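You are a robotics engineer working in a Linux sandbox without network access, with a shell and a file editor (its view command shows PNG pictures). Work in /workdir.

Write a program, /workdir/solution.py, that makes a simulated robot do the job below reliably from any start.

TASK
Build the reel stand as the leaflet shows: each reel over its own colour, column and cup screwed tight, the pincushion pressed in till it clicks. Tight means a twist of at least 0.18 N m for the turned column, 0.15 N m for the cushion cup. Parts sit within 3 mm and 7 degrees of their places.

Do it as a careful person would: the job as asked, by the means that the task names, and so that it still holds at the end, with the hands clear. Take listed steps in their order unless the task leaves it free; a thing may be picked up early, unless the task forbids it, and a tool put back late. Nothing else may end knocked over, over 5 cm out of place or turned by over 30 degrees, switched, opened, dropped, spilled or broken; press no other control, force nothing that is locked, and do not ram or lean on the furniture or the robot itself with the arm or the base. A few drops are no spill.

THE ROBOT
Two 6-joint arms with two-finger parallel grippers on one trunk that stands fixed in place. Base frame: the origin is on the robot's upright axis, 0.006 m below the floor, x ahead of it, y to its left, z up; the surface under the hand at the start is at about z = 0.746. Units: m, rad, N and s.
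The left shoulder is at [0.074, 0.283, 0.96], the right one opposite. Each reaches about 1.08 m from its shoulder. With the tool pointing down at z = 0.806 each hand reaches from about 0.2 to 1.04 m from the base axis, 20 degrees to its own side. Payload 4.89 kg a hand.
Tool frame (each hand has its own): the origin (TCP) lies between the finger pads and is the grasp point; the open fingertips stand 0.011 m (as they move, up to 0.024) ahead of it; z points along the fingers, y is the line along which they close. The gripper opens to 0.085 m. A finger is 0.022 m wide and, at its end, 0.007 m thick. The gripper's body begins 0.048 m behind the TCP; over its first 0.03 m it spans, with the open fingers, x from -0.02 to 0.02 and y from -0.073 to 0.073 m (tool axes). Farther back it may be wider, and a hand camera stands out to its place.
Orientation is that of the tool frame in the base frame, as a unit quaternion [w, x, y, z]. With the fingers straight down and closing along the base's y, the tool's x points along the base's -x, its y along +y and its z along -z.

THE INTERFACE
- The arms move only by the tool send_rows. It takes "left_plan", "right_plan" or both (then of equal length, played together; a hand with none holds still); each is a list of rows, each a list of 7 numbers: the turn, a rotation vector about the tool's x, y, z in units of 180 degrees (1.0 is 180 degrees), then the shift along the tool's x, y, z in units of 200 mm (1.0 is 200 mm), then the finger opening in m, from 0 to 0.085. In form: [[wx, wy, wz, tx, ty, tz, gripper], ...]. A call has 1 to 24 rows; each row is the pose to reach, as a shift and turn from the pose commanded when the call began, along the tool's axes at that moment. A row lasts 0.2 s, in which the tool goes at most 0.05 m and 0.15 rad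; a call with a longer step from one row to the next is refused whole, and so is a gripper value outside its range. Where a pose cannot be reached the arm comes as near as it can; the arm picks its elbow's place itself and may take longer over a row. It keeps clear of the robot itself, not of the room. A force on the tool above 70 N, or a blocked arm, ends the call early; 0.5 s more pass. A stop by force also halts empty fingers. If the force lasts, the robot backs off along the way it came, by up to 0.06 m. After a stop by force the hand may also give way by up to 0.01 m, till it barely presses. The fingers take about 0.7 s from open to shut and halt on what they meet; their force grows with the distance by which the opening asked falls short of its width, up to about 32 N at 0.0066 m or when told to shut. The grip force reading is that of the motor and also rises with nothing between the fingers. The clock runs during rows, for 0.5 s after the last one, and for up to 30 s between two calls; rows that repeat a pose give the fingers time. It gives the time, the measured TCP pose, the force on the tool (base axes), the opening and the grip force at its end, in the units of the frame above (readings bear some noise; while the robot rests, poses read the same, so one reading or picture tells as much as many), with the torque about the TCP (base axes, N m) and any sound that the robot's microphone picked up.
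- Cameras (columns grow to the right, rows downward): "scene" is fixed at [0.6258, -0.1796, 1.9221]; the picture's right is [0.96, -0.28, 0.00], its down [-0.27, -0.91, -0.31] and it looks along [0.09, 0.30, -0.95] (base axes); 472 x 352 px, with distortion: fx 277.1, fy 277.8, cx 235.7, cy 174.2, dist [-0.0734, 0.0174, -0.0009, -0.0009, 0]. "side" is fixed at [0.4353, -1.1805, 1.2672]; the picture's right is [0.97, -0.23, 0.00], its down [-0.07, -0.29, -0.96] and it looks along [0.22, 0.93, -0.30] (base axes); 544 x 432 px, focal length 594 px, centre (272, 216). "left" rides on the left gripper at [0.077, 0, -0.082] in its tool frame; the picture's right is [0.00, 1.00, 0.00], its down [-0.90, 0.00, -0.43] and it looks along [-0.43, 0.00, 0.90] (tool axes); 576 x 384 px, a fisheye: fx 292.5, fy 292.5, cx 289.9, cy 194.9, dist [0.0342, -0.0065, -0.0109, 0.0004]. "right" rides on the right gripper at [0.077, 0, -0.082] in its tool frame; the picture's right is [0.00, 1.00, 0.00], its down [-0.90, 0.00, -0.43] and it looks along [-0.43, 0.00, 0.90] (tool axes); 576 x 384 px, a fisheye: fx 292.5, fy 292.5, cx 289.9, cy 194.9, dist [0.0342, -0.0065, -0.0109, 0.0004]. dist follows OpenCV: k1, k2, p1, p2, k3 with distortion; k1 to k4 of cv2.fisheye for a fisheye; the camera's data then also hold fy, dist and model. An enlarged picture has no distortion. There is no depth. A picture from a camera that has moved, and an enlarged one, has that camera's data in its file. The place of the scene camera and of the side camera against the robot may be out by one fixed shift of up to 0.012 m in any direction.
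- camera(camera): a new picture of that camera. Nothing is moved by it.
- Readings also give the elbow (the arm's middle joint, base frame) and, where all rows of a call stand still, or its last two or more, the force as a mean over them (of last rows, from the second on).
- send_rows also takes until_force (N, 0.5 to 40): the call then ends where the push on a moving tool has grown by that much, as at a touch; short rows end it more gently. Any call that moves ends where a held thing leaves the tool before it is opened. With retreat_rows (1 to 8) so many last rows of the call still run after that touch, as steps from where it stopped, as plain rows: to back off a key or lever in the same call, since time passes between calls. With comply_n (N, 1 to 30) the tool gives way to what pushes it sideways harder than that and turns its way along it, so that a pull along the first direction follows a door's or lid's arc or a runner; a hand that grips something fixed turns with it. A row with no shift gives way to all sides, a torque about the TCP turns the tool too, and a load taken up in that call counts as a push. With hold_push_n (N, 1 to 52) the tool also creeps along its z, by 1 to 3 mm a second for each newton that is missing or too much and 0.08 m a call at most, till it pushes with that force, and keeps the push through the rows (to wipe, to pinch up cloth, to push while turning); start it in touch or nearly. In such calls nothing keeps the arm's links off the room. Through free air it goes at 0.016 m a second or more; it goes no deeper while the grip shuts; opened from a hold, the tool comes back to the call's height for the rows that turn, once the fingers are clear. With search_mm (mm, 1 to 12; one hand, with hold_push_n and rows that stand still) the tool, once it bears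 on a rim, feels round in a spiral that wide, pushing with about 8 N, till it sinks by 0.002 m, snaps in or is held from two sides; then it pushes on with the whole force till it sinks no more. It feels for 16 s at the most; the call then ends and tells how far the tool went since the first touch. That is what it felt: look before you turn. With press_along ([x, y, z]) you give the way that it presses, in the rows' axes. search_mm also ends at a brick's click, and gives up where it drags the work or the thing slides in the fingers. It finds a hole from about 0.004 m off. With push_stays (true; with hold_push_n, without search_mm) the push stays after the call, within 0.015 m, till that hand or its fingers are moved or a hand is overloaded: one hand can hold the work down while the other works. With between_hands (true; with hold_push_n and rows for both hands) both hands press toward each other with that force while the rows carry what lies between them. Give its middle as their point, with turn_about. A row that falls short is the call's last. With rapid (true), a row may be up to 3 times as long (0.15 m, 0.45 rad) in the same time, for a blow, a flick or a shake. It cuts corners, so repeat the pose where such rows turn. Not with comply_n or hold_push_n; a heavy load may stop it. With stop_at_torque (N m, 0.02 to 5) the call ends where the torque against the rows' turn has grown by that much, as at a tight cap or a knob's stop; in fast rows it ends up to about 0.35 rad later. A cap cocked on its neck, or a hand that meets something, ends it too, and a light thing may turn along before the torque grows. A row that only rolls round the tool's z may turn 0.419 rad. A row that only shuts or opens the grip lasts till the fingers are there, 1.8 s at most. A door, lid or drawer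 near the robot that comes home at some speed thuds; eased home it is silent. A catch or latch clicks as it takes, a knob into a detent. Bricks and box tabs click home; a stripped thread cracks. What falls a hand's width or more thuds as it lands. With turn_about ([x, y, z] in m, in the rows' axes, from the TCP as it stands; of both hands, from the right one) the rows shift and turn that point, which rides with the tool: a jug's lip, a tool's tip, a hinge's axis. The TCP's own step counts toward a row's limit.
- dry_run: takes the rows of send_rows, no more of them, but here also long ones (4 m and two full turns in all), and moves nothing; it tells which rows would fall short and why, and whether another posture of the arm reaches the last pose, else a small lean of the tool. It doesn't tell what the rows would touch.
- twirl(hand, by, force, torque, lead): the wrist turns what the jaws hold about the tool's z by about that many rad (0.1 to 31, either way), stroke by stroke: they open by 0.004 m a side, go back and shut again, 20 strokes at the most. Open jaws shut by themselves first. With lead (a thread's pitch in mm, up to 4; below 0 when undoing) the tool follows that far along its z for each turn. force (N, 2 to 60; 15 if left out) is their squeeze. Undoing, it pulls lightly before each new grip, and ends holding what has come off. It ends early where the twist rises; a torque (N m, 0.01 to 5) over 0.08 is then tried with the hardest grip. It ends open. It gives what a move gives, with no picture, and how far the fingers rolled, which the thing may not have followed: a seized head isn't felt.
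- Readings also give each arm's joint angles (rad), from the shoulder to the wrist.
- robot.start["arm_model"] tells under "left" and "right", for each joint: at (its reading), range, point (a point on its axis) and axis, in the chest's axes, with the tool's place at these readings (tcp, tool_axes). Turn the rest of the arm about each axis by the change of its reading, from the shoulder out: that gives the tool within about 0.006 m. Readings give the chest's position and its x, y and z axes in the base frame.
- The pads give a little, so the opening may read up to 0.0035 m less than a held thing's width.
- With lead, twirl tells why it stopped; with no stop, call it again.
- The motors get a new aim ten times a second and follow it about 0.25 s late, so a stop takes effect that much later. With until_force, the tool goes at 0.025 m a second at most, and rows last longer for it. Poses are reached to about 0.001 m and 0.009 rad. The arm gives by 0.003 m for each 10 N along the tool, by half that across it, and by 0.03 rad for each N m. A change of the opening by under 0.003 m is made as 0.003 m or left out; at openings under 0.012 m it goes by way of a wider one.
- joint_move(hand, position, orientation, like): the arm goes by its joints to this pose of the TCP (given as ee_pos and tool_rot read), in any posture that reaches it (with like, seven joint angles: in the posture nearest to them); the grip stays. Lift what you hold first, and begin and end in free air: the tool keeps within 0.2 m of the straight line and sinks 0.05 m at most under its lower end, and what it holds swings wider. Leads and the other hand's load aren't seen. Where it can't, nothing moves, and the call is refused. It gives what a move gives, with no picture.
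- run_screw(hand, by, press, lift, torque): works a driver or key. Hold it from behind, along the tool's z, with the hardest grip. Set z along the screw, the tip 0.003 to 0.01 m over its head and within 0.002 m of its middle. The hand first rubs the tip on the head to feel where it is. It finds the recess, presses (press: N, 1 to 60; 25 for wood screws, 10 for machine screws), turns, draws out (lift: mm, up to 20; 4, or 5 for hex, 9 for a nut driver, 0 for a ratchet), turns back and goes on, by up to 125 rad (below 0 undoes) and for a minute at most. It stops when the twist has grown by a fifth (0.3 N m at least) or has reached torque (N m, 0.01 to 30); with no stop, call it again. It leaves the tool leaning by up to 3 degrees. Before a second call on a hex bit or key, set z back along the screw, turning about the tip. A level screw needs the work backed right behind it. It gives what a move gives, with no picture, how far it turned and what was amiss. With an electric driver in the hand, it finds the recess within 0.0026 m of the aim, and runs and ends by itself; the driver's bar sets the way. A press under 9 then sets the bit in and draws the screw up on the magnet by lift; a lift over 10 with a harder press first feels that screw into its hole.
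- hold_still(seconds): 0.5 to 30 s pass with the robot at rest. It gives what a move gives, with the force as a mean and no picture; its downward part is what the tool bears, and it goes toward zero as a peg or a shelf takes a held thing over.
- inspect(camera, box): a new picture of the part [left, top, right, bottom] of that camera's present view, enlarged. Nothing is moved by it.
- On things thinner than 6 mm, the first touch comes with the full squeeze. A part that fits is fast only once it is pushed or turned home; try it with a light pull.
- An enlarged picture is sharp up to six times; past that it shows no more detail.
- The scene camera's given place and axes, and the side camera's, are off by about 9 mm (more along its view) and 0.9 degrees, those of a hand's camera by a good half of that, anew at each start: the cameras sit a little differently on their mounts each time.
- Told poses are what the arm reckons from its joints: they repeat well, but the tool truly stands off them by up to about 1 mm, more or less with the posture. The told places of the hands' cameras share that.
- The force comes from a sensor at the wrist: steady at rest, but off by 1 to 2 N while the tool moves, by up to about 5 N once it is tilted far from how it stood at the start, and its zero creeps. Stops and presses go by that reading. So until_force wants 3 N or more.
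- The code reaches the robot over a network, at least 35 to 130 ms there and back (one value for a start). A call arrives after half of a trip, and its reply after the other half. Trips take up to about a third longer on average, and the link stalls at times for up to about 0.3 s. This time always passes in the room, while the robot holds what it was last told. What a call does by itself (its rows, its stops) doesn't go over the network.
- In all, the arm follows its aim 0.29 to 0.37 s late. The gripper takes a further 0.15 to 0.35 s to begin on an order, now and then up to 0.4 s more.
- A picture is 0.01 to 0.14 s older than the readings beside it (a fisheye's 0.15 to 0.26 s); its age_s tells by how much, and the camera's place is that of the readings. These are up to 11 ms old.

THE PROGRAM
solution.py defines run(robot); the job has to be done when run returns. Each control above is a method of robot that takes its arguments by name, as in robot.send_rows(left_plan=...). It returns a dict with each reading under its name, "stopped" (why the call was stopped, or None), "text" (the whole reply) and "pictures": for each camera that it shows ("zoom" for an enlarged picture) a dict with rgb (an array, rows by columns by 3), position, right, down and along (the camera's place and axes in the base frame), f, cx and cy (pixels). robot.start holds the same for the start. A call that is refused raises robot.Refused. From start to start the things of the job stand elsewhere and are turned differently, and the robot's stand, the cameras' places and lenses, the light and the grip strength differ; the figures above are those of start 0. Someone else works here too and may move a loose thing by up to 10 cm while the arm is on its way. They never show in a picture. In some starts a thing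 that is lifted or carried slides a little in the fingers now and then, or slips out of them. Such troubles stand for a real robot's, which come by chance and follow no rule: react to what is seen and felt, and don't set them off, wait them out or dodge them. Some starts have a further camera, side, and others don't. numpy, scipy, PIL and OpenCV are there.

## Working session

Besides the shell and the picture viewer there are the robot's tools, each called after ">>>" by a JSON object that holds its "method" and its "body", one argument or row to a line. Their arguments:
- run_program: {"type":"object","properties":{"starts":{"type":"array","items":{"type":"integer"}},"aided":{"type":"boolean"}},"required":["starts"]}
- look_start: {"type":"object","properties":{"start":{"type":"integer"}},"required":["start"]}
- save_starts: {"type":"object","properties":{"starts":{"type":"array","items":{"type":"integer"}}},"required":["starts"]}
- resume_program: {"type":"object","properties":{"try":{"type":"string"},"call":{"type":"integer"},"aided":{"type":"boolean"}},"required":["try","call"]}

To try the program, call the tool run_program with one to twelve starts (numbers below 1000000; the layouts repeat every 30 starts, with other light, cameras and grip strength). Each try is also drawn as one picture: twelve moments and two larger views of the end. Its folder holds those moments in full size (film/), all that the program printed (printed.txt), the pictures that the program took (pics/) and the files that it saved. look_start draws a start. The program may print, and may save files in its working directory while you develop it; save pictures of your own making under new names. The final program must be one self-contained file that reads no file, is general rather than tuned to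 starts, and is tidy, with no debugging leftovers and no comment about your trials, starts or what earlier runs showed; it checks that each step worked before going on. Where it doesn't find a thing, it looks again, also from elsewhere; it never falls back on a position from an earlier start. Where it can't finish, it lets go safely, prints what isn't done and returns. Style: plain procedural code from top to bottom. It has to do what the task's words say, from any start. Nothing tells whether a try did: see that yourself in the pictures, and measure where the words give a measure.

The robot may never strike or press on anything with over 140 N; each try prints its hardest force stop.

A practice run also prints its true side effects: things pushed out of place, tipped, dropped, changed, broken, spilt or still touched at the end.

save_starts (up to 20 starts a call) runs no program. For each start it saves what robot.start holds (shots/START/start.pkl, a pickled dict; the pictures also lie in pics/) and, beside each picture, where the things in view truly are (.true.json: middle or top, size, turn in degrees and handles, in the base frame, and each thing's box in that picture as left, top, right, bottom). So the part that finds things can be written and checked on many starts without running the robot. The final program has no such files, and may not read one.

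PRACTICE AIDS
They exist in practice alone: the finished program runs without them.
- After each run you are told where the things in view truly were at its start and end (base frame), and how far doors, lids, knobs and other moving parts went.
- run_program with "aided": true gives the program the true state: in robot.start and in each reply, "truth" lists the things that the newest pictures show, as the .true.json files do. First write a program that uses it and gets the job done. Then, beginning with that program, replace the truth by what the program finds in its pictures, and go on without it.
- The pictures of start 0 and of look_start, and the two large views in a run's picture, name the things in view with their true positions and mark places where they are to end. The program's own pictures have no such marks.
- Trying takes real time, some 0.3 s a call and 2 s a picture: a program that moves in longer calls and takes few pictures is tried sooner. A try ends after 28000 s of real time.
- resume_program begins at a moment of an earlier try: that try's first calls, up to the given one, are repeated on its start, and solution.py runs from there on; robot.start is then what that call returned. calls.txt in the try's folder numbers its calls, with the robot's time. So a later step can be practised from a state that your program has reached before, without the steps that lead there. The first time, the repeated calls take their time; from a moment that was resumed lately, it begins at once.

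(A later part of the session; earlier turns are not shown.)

```bash
cd /workdir && ls dev runs && wc -l dev/*.py && cat dev/p0_shapes.py
```

```text
dev:
base0.py
geo0.py
hough.py
mont.py
p0_shapes.py
p1_arms.py
p2_pictures.py
prof.py
prof_init.py
truth.py
x_survey.py

runs:
003_start0
004_start0
005_start8
006_start8
007_start19
007_start2
008_start13
008_start15
008_start26
008_start28
008_start29
008_start31
008_start33
008_start5
008_start6
008_start9
   62 dev/base0.py
   79 dev/geo0.py
   26 dev/hough.py
   13 dev/mont.py
  259 dev/p0_shapes.py
  178 dev/p1_arms.py
  136 dev/p2_pictures.py
   82 dev/prof.py
   11 dev/prof_init.py
    8 dev/truth.py
   20 dev/x_survey.py
  874 total
"""Builds the reel stand: foot, washer, tier, column, pins, reels, dish, cup, pincushion.

Every part is a turned shape. Its pose is found by fitting that shape's edges to enlarged
pictures of the hand cameras. Poses are 4 x 4 matrices in the base frame; a part's frame has
its origin in the middle of its underside and z along its axis.
"""
import cv2
import numpy as np
from scipy.spatial.transform import Rotation

MM = 0.001
UP = np.array([0.0, 0.0, 1.0])
SIDE = {"left": 1, "right": -1}
COLOURS = ("blue", "green", "yellow", "red")
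PINS = ("first pin", "second pin", "third pin", "fourth pin")
REELS = tuple(colour + " reel" for colour in COLOURS)
PARTS = ("foot", "washer", "tier", "column") + PINS + REELS + ("dish", "cup", "pincushion")

# Half sections as (radius, height) in mm, and the material of each face between two corners:
# iron, brass, wood, cream, thread, velvet, or "-" where the colour tells nothing.
PROFILES = {
    "foot": ([(0, 0), (55.6, 0), (55.6, 6.3), (54, 8.7), (43.8, 12), (26.6, 16.2), (21.9, 22),
              (3.8, 22), (3.8, 69.3), (3, 71), (0, 71)], "iiiiiiibbb"),
    "washer": ([(4.5, 1), (5.4, 0), (15.9, 0), (16.9, 1), (16.9, 8), (15.9, 9), (5.4, 9),
                (4.5, 8), (4.5, 1)], "bbbbbbb-"),
    "tier": ([(4.4, 0), (72.6, 0), (75.6, 3), (75.6, 10), (72.6, 13), (18.9, 13), (15, 16),
              (15, 27), (13.9, 28), (5.3, 28), (4.4, 27), (4.4, 0)], "wwwwwwwww--"),
    "column": ([(0, 0), (13.9, 0), (13.9, 12), (8.9, 17), (13.4, 28), (13.4, 42), (8.9, 54),
                (12.9, 60), (12.9, 66), (2.9, 66), (2.9, 78.6), (2, 80), (0, 80)], "wwwwwwwwwbbb"),
    "pin": ([(0, 0), (2, 0), (2.9, 1.2), (2.9, 10), (6.4, 10), (6.4, 12), (2.9, 12), (2.9, 50.5),
             (1.4, 54), (0, 54)], "bbbbbbbbb"),
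    "reel": ([(3.5, 1.3), (5.2, 0), (12.4, 0), (14.5, 0), (15, 3), (14.1, 3.8), (14.1, 30.2),
              (15, 31), (14.5, 34), (12.4, 34), (5.2, 34), (3.5, 32.7), (3.5, 1.3)], "ctcc-t-cctc-"),
    "dish": ([(3.5, 0), (25.4, 0), (27.9, 3), (27.9, 13), (25.3, 13), (24.4, 5), (4.4, 5),
              (3.5, 4), (3.5, 0)], "bbbbbbb-"),
    "cup": ([(0, 0), (11.9, 0), (11.9, 15), (20.9, 24), (20.9, 36), (17.4, 36), (16.4, 35),
             (16.4, 27), (0, 27)], "wwwwwwww"),
    "pincushion": ([(0, 0), (14.7, 0), (15.9, 1.3), (15.9, 11), (21.4, 13.3), (23, 18.7),
                    (22.9, 24.5), (18.9, 31.4), (10, 35), (0, 36)], "cccvvvvvv"),
}
SMOOTH_CORNERS = {"column": (4, 5), "pincushion": (4, 5, 6, 7, 8)}
SAME_BOTH_WAYS_UP = ("washer", "reel")
# Angles in degrees between a part's axis and the vertical at which it may be found resting.
RESTING_TILTS = {
    "foot": (0, 10), "washer": (0, 20, 34), "tier": (0,), "column": (0, 91), "pin": (0, 95),
    "reel": (0, 20, 90), "dish": (0, 14, 180), "cup": (0, 20, 70, 180),
    "pincushion": (0, 20, 69, 150, 180),
}
SPOTS = 51.7 * MM * np.array([[1, 0, 0], [0, 1, 0], [-1, 0, 0], [0, -1, 0]]) + 13 * MM * UP

# Boxes as (low corner, high corner) in the board's frame: origin in the middle of its top,
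# x across it away from the robot.
BOARD = ((-0.135, -0.42, -0.05), (0.135, 0.42, 0.0))
PIN_BLOCK = ((0.03, -0.22, -0.05), (0.11, -0.14, 0.0118))
TABLE = ((-0.24, -0.6, -0.8), (0.6, 0.6, -0.01))
KEEP_OUT = (((0.22, -0.6, -0.1), (0.6, 0.3, 0.05)), ((0.32, 0.1, -0.1), (0.7, 0.7, 0.4)),
            ((0.01, 0.62, -0.8), (1.5, 1.5, 1.5)), ((-2.0, 0.96, -0.8), (2.0, 2.0, 1.5)))
ROUGH_BOARD_HEIGHT = 0.752

TOOL_LENGTH = 0.242
CLEAR_VIEW = np.array([-0.28, 0.0, 0.96])

state = {}


# ---------------------------------------------------------------- geometry

def unit(v):
    return v / np.maximum(np.linalg.norm(v, axis=-1, keepdims=True), 1e-12)


def dot(a, b):
    return (a * b).sum(-1)


def angle_between(a, b):
    return np.degrees(np.arccos(np.clip(dot(a, b), -1, 1)))


def frame(rotation=np.eye(3), origin=np.zeros(3)):
    count = np.broadcast_shapes(np.shape(rotation)[:-2], np.shape(origin)[:-1])
    pose = np.zeros(count + (4, 4))
    pose[..., :3, :3], pose[..., :3, 3], pose[..., 3, 3] = rotation, origin, 1
    return pose


def turn(vector):
    vector = np.asarray(vector, float)
    return Rotation.from_rotvec(vector.reshape(-1, 3)).as_matrix().reshape(vector.shape + (3,))


def turn_vector(rotation):
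    return Rotation.from_matrix(rotation).as_rotvec()


def spins(count):
    return turn(np.outer(np.arange(count) * 2 * np.pi / count, UP))


def tip_over(start, end):
    """The shortest rotation that takes one direction to another."""
    axis = unit(np.cross(start, end) + [1e-9, 0, 0])
    return turn(axis * np.radians(angle_between(start, end))[..., None])


def directions(tilt, count):
    return spins(count) @ np.array([np.sin(np.radians(tilt)), 0, np.cos(np.radians(tilt))])


def shifted(pose, shift):
    return frame(pose[..., :3, :3], pose[..., :3, 3] + shift)


def to_base(pose, points):
    if pose.ndim == 2:
        return points @ pose[:3, :3].T + pose[:3, 3]
    return points @ pose[:, :3, :3].transpose(0, 2, 1) + pose[:, None, :3, 3]


def to_local(pose, points):
    return (points - pose[:3, 3]) @ pose[:3, :3]


def box_distance(box, points):
    outside = np.maximum(box[0] - points, points - box[1])
    return np.linalg.norm(np.maximum(outside, 0), axis=-1) + np.minimum(outside.max(-1), 0)


def box_hides(box, points, eye):
    crossings = (np.array(box)[:, None] - points) / (eye - points + 1e-12)
    enter, leave = crossings.min(0).max(-1), crossings.max(0).min(-1)
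    return (enter < leave) & (leave > 0.005)


# ---------------------------------------------------------------- the parts' shapes

def circle(radius, height, count):
    outward = directions(90, count)
    return outward * radius + height * UP, outward


def make_shape(kind):
    """Edge circles, surface samples, a bounding point set and a distance map of one part."""
    profile, materials = np.array(PROFILES[kind][0]) * MM, PROFILES[kind][1]
    faces = np.diff(profile, axis=0)
    normals = unit(np.c_[faces[:, 1], -faces[:, 0]])
    rims, skin, skin_materials = [], [], []
    for i in range(1, len(profile) - 1):
        points, out = circle(*profile[i], int(16 + 1800 * profile[i, 0]))
        before, after = (out * n[0] + UP * n[1] for n in normals[i - 1:i + 1])
        sharp = np.full(len(points), i not in SMOOTH_CORNERS.get(kind, ()))
        rims.append(np.c_[points, np.cross(UP, out), before, after, sharp])
    for spot in SPOTS if kind == "tier" else ():
        for radius, depth in ((19.3, 0), (9, 0), (3.2, 1)):
            points, out = circle(radius * MM, -depth * MM, int(16 + 1.8 * radius))
            rims.append(np.c_[points + spot, np.cross(UP, out), [[*UP, *UP, 1]] * len(points)])
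    height, radius = profile[:, 1].max(), profile[:, 0].max()
    gap = max(radius / 8, 1.5 * MM)
    for corner, face, normal, material in zip(profile, faces, normals, materials):
        rings = int(np.linalg.norm(face) / gap + 0.5) if material != "-" else 0
        for r, z in corner + np.outer(np.arange(rings) + 0.5, face) / max(rings, 1):
            points, out = circle(r, z, int(3 + 4 * r / gap))
            skin.append(np.c_[points, out * normal[0] + UP * normal[1]])
            skin_materials += material * len(points)
    corners = profile[cv2.convexHull(profile.astype("f4"), returnPoints=False).ravel()]
    hull = np.vstack([circle(r, z, int(6 + 300 * r))[0] for r, z in corners if r > 0])
    section = np.ones((1200, 800), "u1")
    cv2.fillPoly(section, [np.round(profile * 4000 + [0, 400]).astype("i4")], 0)
    distance = cv2.distanceTransform(section, cv2.DIST_L2, 0) / 4000
    return {"profile": profile, "faces": faces, "normals": normals, "rims": np.vstack(rims),
            "skin": np.vstack(skin), "materials": np.array(skin_materials), "hull": hull,
            "distance": distance, "height": height, "radius": radius,
            "size": np.linalg.norm(profile - [0, height / 2], axis=1).max()}


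SHAPES = {kind: make_shape(kind) for kind in PROFILES}


def kind_of(name):
    return name.split()[-1]


def shape_of(name):
    return SHAPES[kind_of(name)]


def middle(name, pose):
    return pose[..., :3, 3] + pose[..., :3, 2] * shape_of(name)["height"] / 2


def pose_about(name, rotation, centre):
    return frame(rotation, centre - rotation[..., 2] * shape_of(name)["height"] / 2)


def tilt_of(pose):
    return angle_between(pose[..., :3, 2], UP)


def part_distance(name, pose, points):
    local = to_local(pose, points) * 4000
    column = np.minimum(np.hypot(local[..., 0], local[..., 1]) + 0.5, 799).astype(int)
    return shape_of(name)["distance"][np.clip(local[..., 2] + 400.5, 0, 1199).astype(int), column]


def part_hides(name, pose, points, eye):
    """Which of the points' lines of sight run through one of the part's conical faces."""
    shape = shape_of(name)
    points, corner, face = to_local(pose, points), shape["profile"][:-1].T, shape["faces"].T
    sight = unit(to_local(pose, eye) - points)
    nr, nz = shape["normals"].T
    k, m = nr * corner[0] + nz * (corner[1] - points[:, 2:]), nz * sight[:, 2:]
    ss, ps, pp = (dot(a[:, :2], b[:, :2])[:, None]
                  for a, b in ((sight, sight), (points, sight), (points, points)))
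    a, b, c = nr ** 2 * ss - m * m + 1e-15, nr ** 2 * ps + k * m, nr ** 2 * pp - k * k
    root = np.sqrt(np.maximum(b * b - a * c, 0))
    t = np.stack([root - b, -root - b]) / a
    r = np.sqrt(np.maximum(pp + 2 * ps * t + ss * t * t, 0)) - corner[0]
    z = points[:, 2:] + t * sight[:, 2:] - corner[1]
    along = (r * face[0] + z * face[1]) / (face ** 2).sum(0)
    return ((t > 0.3 * MM) & (along >= 0) & (along <= 1) & (abs(r * nr + z * nz) < 1e-6)).any((0, 2))


def part_edges(name, pose, eye):
    """Points and tangents of the creases and the silhouette that show from the eye."""
    shape, local_eye = shape_of(name), to_local(pose, eye)
    rims = shape["rims"]
    before, after = (dot(rims[:, i:i + 3], local_eye - rims[:, :3]) > 0 for i in (6, 9))
    edges = [rims[np.where(rims[:, 12] > 0, before | after, before != after), :6]]
    span, bearing = np.hypot(*local_eye[:2]), np.arctan2(local_eye[1], local_eye[0])
    for corner, face, (nr, nz) in zip(shape["profile"], shape["faces"], shape["normals"]):
        graze = nr * corner[0] - nz * (local_eye[2] - corner[1])
        count = int(np.hypot(*face) / (1.2 * MM))
        if count and abs(graze) < abs(nr * span):
            section = corner + np.outer((np.arange(count) + 0.5) / count, face)
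            for angle in bearing + np.arccos(graze / (nr * span)) * np.array([-1, 1]):
                plane = np.array([[np.cos(angle), np.sin(angle), 0], UP])
                edges.append(np.hstack([section @ plane, np.tile(unit(face @ plane), (count, 1))]))
    edges = np.vstack(edges)
    points, tangents = to_base(pose, edges[:, :3]), edges[:, 3:] @ pose[:3, :3].T
    shown = ~part_hides(name, pose, points, eye)
    return points[shown], tangents[shown]


def ground_height(points):
    board = state["board"]
    local = to_local(board, points)[..., :2]
    tops = [np.where(((local > low[:2]) & (local < high[:2])).all(-1), high[2], TABLE[1][2])
            for low, high in (BOARD, PIN_BLOCK)]
    return board[2, 3] + np.maximum(*tops)


def resting(name, pose):
    """The pose raised or lowered till the part touches what is under it."""
    hull = to_base(pose, shape_of(name)["hull"])
    if kind_of(name) == "pin" and tilt_of(pose) < 20:
        return shifted(pose, (state["board"][2, 3] + 2 * MM - pose[2, 3]) * UP)
    return shifted(pose, (ground_height(hull) - hull[:, 2]).max() * UP)
```

```bash
cd /workdir && cat dev/p1_arms.py dev/p2_pictures.py dev/x_survey.py
```

```text
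# ---------------------------------------------------------------- the arms

def command(tool, **arguments):
    state["reading"] = getattr(state["robot"], tool)(**arguments)
    return state["reading"]


def read(hand, what):
    return np.array(state["reading"][hand + "_" + what])


def tool_pose(hand):
    w, x, y, z = read(hand, "tool_rot")
    return frame(Rotation.from_quat([x, y, z, w]).as_matrix(), read(hand, "ee_pos"))


def fingertip(opening):
    """How far the fingertips stand ahead of the TCP; they swing on links of 57 mm."""
    return np.sqrt(0.057 ** 2 - (opening / 2 - 0.0061) ** 2) - 0.0338


def hand_spheres(opening):
    """The gripper and its camera as spheres (x, y, z, radius) in the tool frame."""
    half, tip = opening / 2 / MM, fingertip(opening) / MM
    finger = [(x, half + 3.5, tip - z, 3.5) for x in (-7.5, 0, 7.5) for z in (3.5, 13, 24)]
    finger += [(x, half + y, tip - 0.5, 0.5) for x in (-10.5, 10.5) for y in (0.5, 6.5)]
    finger += [(x, half + 8, tip - z, 7) for x in (-4, 4) for z in (13, 23, 33)]
    finger += [(x, half + 8, tip - 45, 8) for x in (-12, 12)]
    finger += [(0, half + 21, tip - 52, 14), (0, half / 2 + 41, tip / 2 - 66, 14), (0, 57, -80, 16),
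               (0, 12, -68, 20)]
    body = [(0, 0, -105, 41), (0, 0, -145, 44), (0, 0, -185, 48), (83, 0, -96, 23),
            (55, 0, -112, 13), (-50, 0, -85, 18), (-50, 0, -105, 18)]
    return np.vstack([finger, np.multiply(finger, (1, -1, 1, 1)), body]) * MM


def arm_layout(hand, poses):
    """The arm's posture at these tool poses: its links as spheres, the wrist's roll, the direction
    from which the roll counts, and the room left (m) before the arm is stretched or folded."""
    side, along = SIDE[hand], poses[:, :3, 2]
    shoulder = np.array([0.06, 0.42 * side, 0.96])
    wrist = poses[:, :3, 3] - TOOL_LENGTH * along
    x, y, _ = (wrist - shoulder).T
    heading = np.arctan2(y, x) + side * np.arcsin(np.minimum(0.134 / np.hypot(x, y), 1))
    ahead = np.c_[np.cos(heading), np.sin(heading), 0 * heading]
    across = np.cross(UP, ahead)
    back = unit(np.cross(across, along))
    bend = wrist + 0.1 * back
    forward, rise = dot(bend - shoulder, ahead), (bend - shoulder)[:, 2]
    span = np.hypot(forward, rise)
    slope = np.arctan2(rise, forward) + np.arccos(np.minimum((0.0285 + span ** 2) / (0.85 * span), 1))
    elbow = shoulder + 0.425 * (ahead * np.cos(slope)[:, None] + UP * np.sin(slope)[:, None])
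    forearm_end = bend + 0.127 * side * across
    centres = [wrist, bend, forearm_end, elbow - 0.13 * side * across]
    centres += [forearm_end + (elbow - forearm_end) * k / 5 for k in range(1, 6)]
    radii = np.tile([0.066, 0.064, 0.064, 0.08, 0.05, 0.05, 0.05, 0.05, 0.07], (len(poses), 1))
    roll = np.arctan2(dot(np.cross(back, poses[:, :3, 0]), along), dot(back, poses[:, :3, 0]))
    room = np.min([0.808 - span, span - 0.19, wrist[:, 0] - 0.25, 0.2 * (2.9 - abs(roll)),
                   0.3 * (0.92 - abs(dot(along, across)))], axis=0)
    return np.dstack([np.stack(centres, 1), radii]), roll, back, room


def sphere_clearance(spheres, ignore=()):
    """For each row of spheres, the least distance to the room and the parts."""
    centres, radii = spheres[..., :3], spheres[..., 3]
    distance = np.full(radii.shape, 0.2)
    if "board" in state:
        local = to_local(state["board"], centres)
        for box in (BOARD, PIN_BLOCK, TABLE) + KEEP_OUT:
            distance = np.minimum(distance, box_distance(box, local))
    for name, pose in state["things"].items():
        offset = centres - middle(name, pose)
        near = dot(offset, offset) < (shape_of(name)["size"] + radii + 0.03) ** 2
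        if name not in ignore and near.any():
            distance[near] = np.minimum(distance[near], part_distance(name, pose, centres[near]))
    return (distance - radii).min(-1)


def placed_spheres(poses, spheres):
    return np.dstack([to_base(poses, spheres[:, :3]), np.tile(spheres[:, 3], (len(poses), 1))])


def gap_between(spheres, others):
    offsets = spheres[:, :, None, :3] - others[:, None, :, :3]
    return (np.sqrt(dot(offsets, offsets)) - spheres[:, :, None, 3] - others[:, None, :, 3]).min((1, 2))


def clearance(hand, poses, opening, ignore=(), load=np.zeros((0, 3))):
    """The free distance round the hand, its load and its arm at each pose; -1 where out of reach."""
    arm, _, _, room = arm_layout(hand, poses)
    free = np.full(len(poses), -1.0)
    reached = room > 0
    if reached.any():
        spheres = np.vstack([np.c_[load, np.zeros(len(load))], hand_spheres(opening)])
        gripper, arm = placed_spheres(poses[reached], spheres), arm[reached]
        free[reached] = np.min([sphere_clearance(gripper, ignore), sphere_clearance(arm) - 0.01,
                                gap_between(gripper[:, -7:], arm[:, [2, 4, 5, 6]])], axis=0)
    return free


def route(hand, goal):
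    """The lowest free path from the tool's pose to the goal: up, across and down again."""
    ends = np.array([tool_pose(hand), goal])
    share = np.linspace(0, 1, 41)[:, None]
    weights = np.hstack([1 - share, share])
    along = unit(weights @ ends[:, :3, 2])
    points = weights @ (ends[:, :3, 3] - TOOL_LENGTH * ends[:, :3, 2]) + TOOL_LENGTH * along
    points[:, 2] = weights @ ends[:, 2, 3]
    roll = weights @ arm_layout(hand, ends)[1][:, None]
    back = arm_layout(hand, frame(tip_over(UP, along), points))[2]
    x_axis = back * np.cos(roll) + np.cross(along, back) * np.sin(roll)
    direct = frame(np.dstack([x_axis, np.cross(along, x_axis), along]), points)
    name, hold = state["held"].get(hand, (None, None))
    load = to_base(hold, shape_of(name)["hull"]) if name else np.zeros((0, 3))
    at_ends = np.maximum(clearance(hand, ends, state["opening"][hand], [name], load), -0.01)
    for level in np.arange(points[:, 2].min(), points[:, 2].max() + 0.26, 0.02):
        lifts = np.maximum(level - points[:, 2:], 0) * UP
        path = np.concatenate([shifted(ends[0], lifts[0] * share[:-1:4]), shifted(direct, lifts),
                               shifted(ends[1], lifts[-1] * share[-5::-4])])
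        from_ends = np.linalg.norm(path[:, None, :3, 3] - ends[:, :3, 3], axis=-1)
        wanted = np.minimum((at_ends - 0.002 + 0.05 * from_ends).min(1), 0.012)
        if (clearance(hand, path, state["opening"][hand], [name], load) >= wanted)[1:].all():
            return path
    return None


def send(hand, poses, **options):
    """Sends tool poses as rows, counted from the pose that the tool has now."""
    start = tool_pose(hand)
    for first in range(0, len(poses), 24):
        steps = np.linalg.inv(start) @ np.array(poses[first:first + 24])
        rows = np.c_[turn_vector(steps[:, :3, :3]) / np.pi, steps[:, :3, 3] / 0.2,
                     np.full(len(steps), state["opening"][hand])]
        stopped = command("send_rows", **{hand + "_plan": rows.tolist()}, **options)["stopped"]
        if stopped:
            return stopped
        start = start @ steps[-1]
    return None


def follow(hand, path, step=0.045, **options):
    """Runs along a path, easing in and out, and settles. Gives the reason if it was stopped."""
    turns = turn_vector(path[:-1, :3, :3].transpose(0, 2, 1) @ path[1:, :3, :3])
    shifts = np.diff(path[:, :3, 3], axis=0)
    spans = np.maximum(np.linalg.norm(turns, axis=1) / 0.14, np.linalg.norm(shifts, axis=1) / step) + 1e-6
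    marks = np.r_[0, np.cumsum(spans)]
    pace = np.r_[0.4, np.ones(max(int(np.ceil(marks[-1] - 1.15)), 0)), 0.55, 0.2, 0]
    reached = np.cumsum(pace) / pace.sum() * marks[-1]
    leg = np.minimum(np.searchsorted(marks, reached) - 1, len(spans) - 1)
    share = ((reached - marks[leg]) / spans[leg])[:, None]
    return send(hand, frame(path[leg, :3, :3] @ turn(turns[leg] * share),
                            path[leg, :3, 3] + shifts[leg] * share), **options)


def go_straight(hand, goal, step=0.02, **options):
    return follow(hand, np.array([tool_pose(hand), goal]), step, **options)


def set_fingers(hand, opening):
    if opening != state["opening"][hand]:
        state["opening"][hand] = float(opening)
        send(hand, [tool_pose(hand)] * 4)


def park_pose(hand):
    return frame(np.diag([-1.0, 1.0, -1.0]), np.array([0.36, 0.44 * SIDE[hand], 1.06]))


def travel(hand, goal):
    """Moves through free air, with the other arm parked. Tells whether the tool got there."""
    if state["working"] not in (None, hand):
        travel(state["working"], park_pose(state["working"]))
    state["working"] = hand
    path = route(hand, goal)
    if path is None or follow(hand, path):
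        return False
    return np.linalg.norm(tool_pose(hand)[:3, 3] - goal[:3, 3]) < 0.004


# ---------------------------------------------------------------- pictures

def make_view(picture, hand=None):
    axes = np.c_[picture["right"], picture["down"], picture["along"]]
    view = dict(picture, hand=hand, blurred={},
                told=frame(Rotation.from_matrix(axes).as_matrix(), np.array(picture["position"])))
    if hand:
        view.update(tool=tool_pose(hand), opening=float(read(hand, "opening")))
    return view


def camera_pose(view):
    return view["told"] @ state["camera_error"].get(view["hand"], np.eye(4))


def eye_of(view):
    return camera_pose(view)[:3, 3]


def project(view, points):
    local = to_local(camera_pose(view), points)
    flat = local[..., :2] / np.maximum(local[..., 2:], 0.001)
    if view.get("dist") is not None:
        k, r = view["dist"], np.linalg.norm(flat, axis=-1, keepdims=True) + 1e-9
        if view["model"] == "fisheye":
            flat = flat * np.arctan(r) / r * np.polyval([*k[::-1], 1], np.arctan(r) ** 2)
        else:
            flat = flat * np.polyval([k[4], k[1], k[0], 1], np.minimum(r, 1.3) ** 2)
    return flat * [view["f"], view.get("fy", view["f"])] + [view["cx"], view["cy"]]


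def sample(view, points, blur=1.0):
    """The picture's colours at a 2-D array of points; NaN outside the picture."""
    if blur not in view["blurred"]:
        view["blurred"][blur] = cv2.GaussianBlur(view["rgb"].astype("f4"), (0, 0), blur)
    pixels = np.clip(project(view, points), -9, 9999).astype("f4")
    return cv2.remap(view["blurred"][blur], pixels, None, cv2.INTER_LINEAR, borderValue=(np.nan,) * 3)


def in_sight(view, points, screens):
    """Which points lie in the picture and behind neither the fingers nor the screening parts."""
    pixels, eye = project(view, points), eye_of(view)
    shown = ((pixels > 4) & (pixels < np.array(view["rgb"].shape[1::-1]) - 5)).all(1)
    half, tip = view["opening"] / 2 - 0.0005, fingertip(view["opening"]) + 0.001
    local, local_eye = to_local(view["tool"], points), to_local(view["tool"], eye)
    for box in (((-0.012, half, tip - 0.04), (0.012, half + 0.016, tip)),
                ((-0.02, half - 0.001, -0.06), (0.02, half + 0.035, tip - 0.037)),
                ((-0.02, 0, -0.08), (0.02, 0.07, -0.044))):
        for mirror in ((1, 1, 1), (1, -1, 1)):
            shown &= ~box_hides(box, local * mirror, local_eye * mirror)
    for name, pose in screens.items():
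        offset = np.cross(middle(name, pose) - points, unit(eye - points))
        near = shown & (dot(offset, offset) < shape_of(name)["size"] ** 2)
        if near.any():
            shown[near] = ~part_hides(name, pose, points[near], eye)
    return shown


def enlarge(hand, target, radius):
    """An enlarged picture of the ball round the target, from where the hand is now."""
    lens = dict(state["lens"][hand])
    lens["told"] = tool_pose(hand) @ np.linalg.inv(lens["tool"]) @ lens["told"]
    facing = tip_over(UP, unit(target - eye_of(lens)))
    pixels = project(lens, target + radius * directions(90, 12) @ facing.T)
    size = np.array(lens["rgb"].shape[1::-1])
    low = np.clip(pixels.min(0), 0, size - 40)
    box = np.r_[low, np.clip(pixels.max(0), low + 40, size)].astype(int).tolist()
    return make_view(state["robot"].inspect(camera=hand, box=box)["pictures"]["zoom"], hand)


def effort(hand, poses):
    """Roughly the seconds that the hand needs to get to each pose."""
    now = tool_pose(hand)
    roll = arm_layout(hand, np.concatenate([now[None], poses]))[1]
    swing = np.radians(angle_between(poses[:, :3, 2], now[:3, 2]))
    return (np.linalg.norm(poses[:, :3, 3] - now[:3, 3], axis=1) / 0.3
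            + np.hypot(swing, roll[1:] - roll[0]) / 0.7 + 4 * (hand != state["working"]))


def look(target, radius, distance, hands=tuple(SIDE), slant=25, earlier=(), ignore=(), roll=0):
    """Takes a hand camera to a free place that sees the target at about this slant from the
    vertical, from another direction than the earlier views, and gives an enlarged picture."""
    toward_eye = np.vstack([directions(tilt, count) for tilt, count in
                            ((0, 1), (12, 6), (24, 12), (36, 12), (48, 12), (60, 12))])
    sight_lines = target + toward_eye[:, None] * np.linspace(0.03, distance, 12)[:, None]
    hidden = sphere_clearance(np.dstack([sight_lines, np.zeros(sight_lines.shape[:2])]), ignore) < 0.012
    price = abs(angle_between(toward_eye, UP) - slant) / 6 + 12 * hidden
    for view in earlier:
        price += np.maximum(42 - angle_between(toward_eye, unit(eye_of(view) - target)), 0) / 2
    rotations = tip_over(UP, -toward_eye)[:, None] @ spins(12) @ tip_over(CLEAR_VIEW, UP)
    choices = []
    for hand in hands:
        lens = state["lens"][hand]
        origins = target + distance * toward_eye[:, None] - rotations @ to_local(lens["tool"], eye_of(lens))
        poses = frame(rotations, origins).reshape(-1, 4, 4)
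        _, rolls, _, room = arm_layout(hand, poses)
        cost = (np.repeat(price, 12) + effort(hand, poses) + (4 if roll else 0.6) * abs(rolls - roll)
                + 1000 * (room < 0.01))
        best = np.argsort(cost)[:150]
        free = clearance(hand, poses[best], state["opening"][hand])
        choices += [(cost[i], hand, poses[i]) for i in best[free > 0.02]]
    for _, hand, pose in sorted(choices, key=lambda choice: choice[0])[:8]:
        if travel(hand, pose):
            return enlarge(hand, target, radius)
    return None


def find_board(views, height, cell):
    """The pose of the bright board in a plan view laid together from the views, and a score to 1."""
    half = int(1.1 / cell)
    steps = np.arange(-half, half + 1) * cell
    grid = np.dstack([*np.meshgrid(steps + 0.7, steps), np.full((len(steps),) * 2, height)])
    plan = np.fmax.reduce([np.log(sample(view, grid, 0.5)[..., 1:].mean(2) + 10) for view in views])
    wide, long = (round(size / cell) for size in BOARD[1][:2])
    best = (-1, None)
    for angle in np.arange(-60, 60.1, 1.0):
        warp = cv2.getRotationMatrix2D((half, half), angle, 1)
        turned = cv2.warpAffine(plan, warp, plan.shape, borderValue=np.nan)
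        score = 0
        for axis, size, window, weight in ((1, wide, (1, 2 * long), 0.32), (0, long, (2 * wide, 1), 0.18)):
            step = np.nan_to_num(np.tanh(6 * (np.roll(turned, -2, axis) - np.roll(turned, 2, axis))))
            step = cv2.blur(step, window)
            score = score + weight * (np.roll(step, size, axis) - np.roll(step, -size, axis))
        _, peak, _, place = cv2.minMaxLoc(cv2.blur(score, (3, 3)))
        if peak > best[0]:
            x, y = (cv2.invertAffineTransform(warp) @ [*place, 1] - half) * cell
            best = (peak, frame(turn(np.radians(angle) * UP), np.array([x + 0.7, y, height])))
    return best


def survey_places():
    places = [(x * (-1) ** row, y, 0) for row, y in enumerate(np.linspace(0.43, -0.43, 5))
              for x in (-0.11, 0.11)]
    return to_base(state["board"], np.array(places) - [0.01, 0, 0])


import pickle
def run(robot):
    state.update(robot=robot, reading=robot.start, things={}, held={}, camera_error={}, working=None, opening={h: .085 for h in SIDE})
    state['lens'] = {h: make_view(robot.start['pictures'][h], h) for h in SIDE}
    truth = list(robot.start['truth'])
    for h in SIDE:
        state['working'] = None
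        travel(h, park_pose(h))
    state['working'] = None
    r = robot.camera(camera='scene'); truth += r.get('truth', [])
    scene = make_view(r['pictures']['scene'])
    sc, state['board'] = find_board([scene], ROUGH_BOARD_HEIGHT, .005)
    views = []
    for p in survey_places():
        v = look(p, .17, .42, slant=24)
        views.append(v)
    print(round(sc, 2), state['board'][:3, 3].round(3), ''.join(v['hand'][0] if v else '-' for v in views))
    for v in views + [scene]:
        if v: v['blurred'] = {}
    pickle.dump(dict(views=views, scene=scene, board=state['board'], truth=truth, lens=state['lens']), open('survey.pkl', 'wb'))
```

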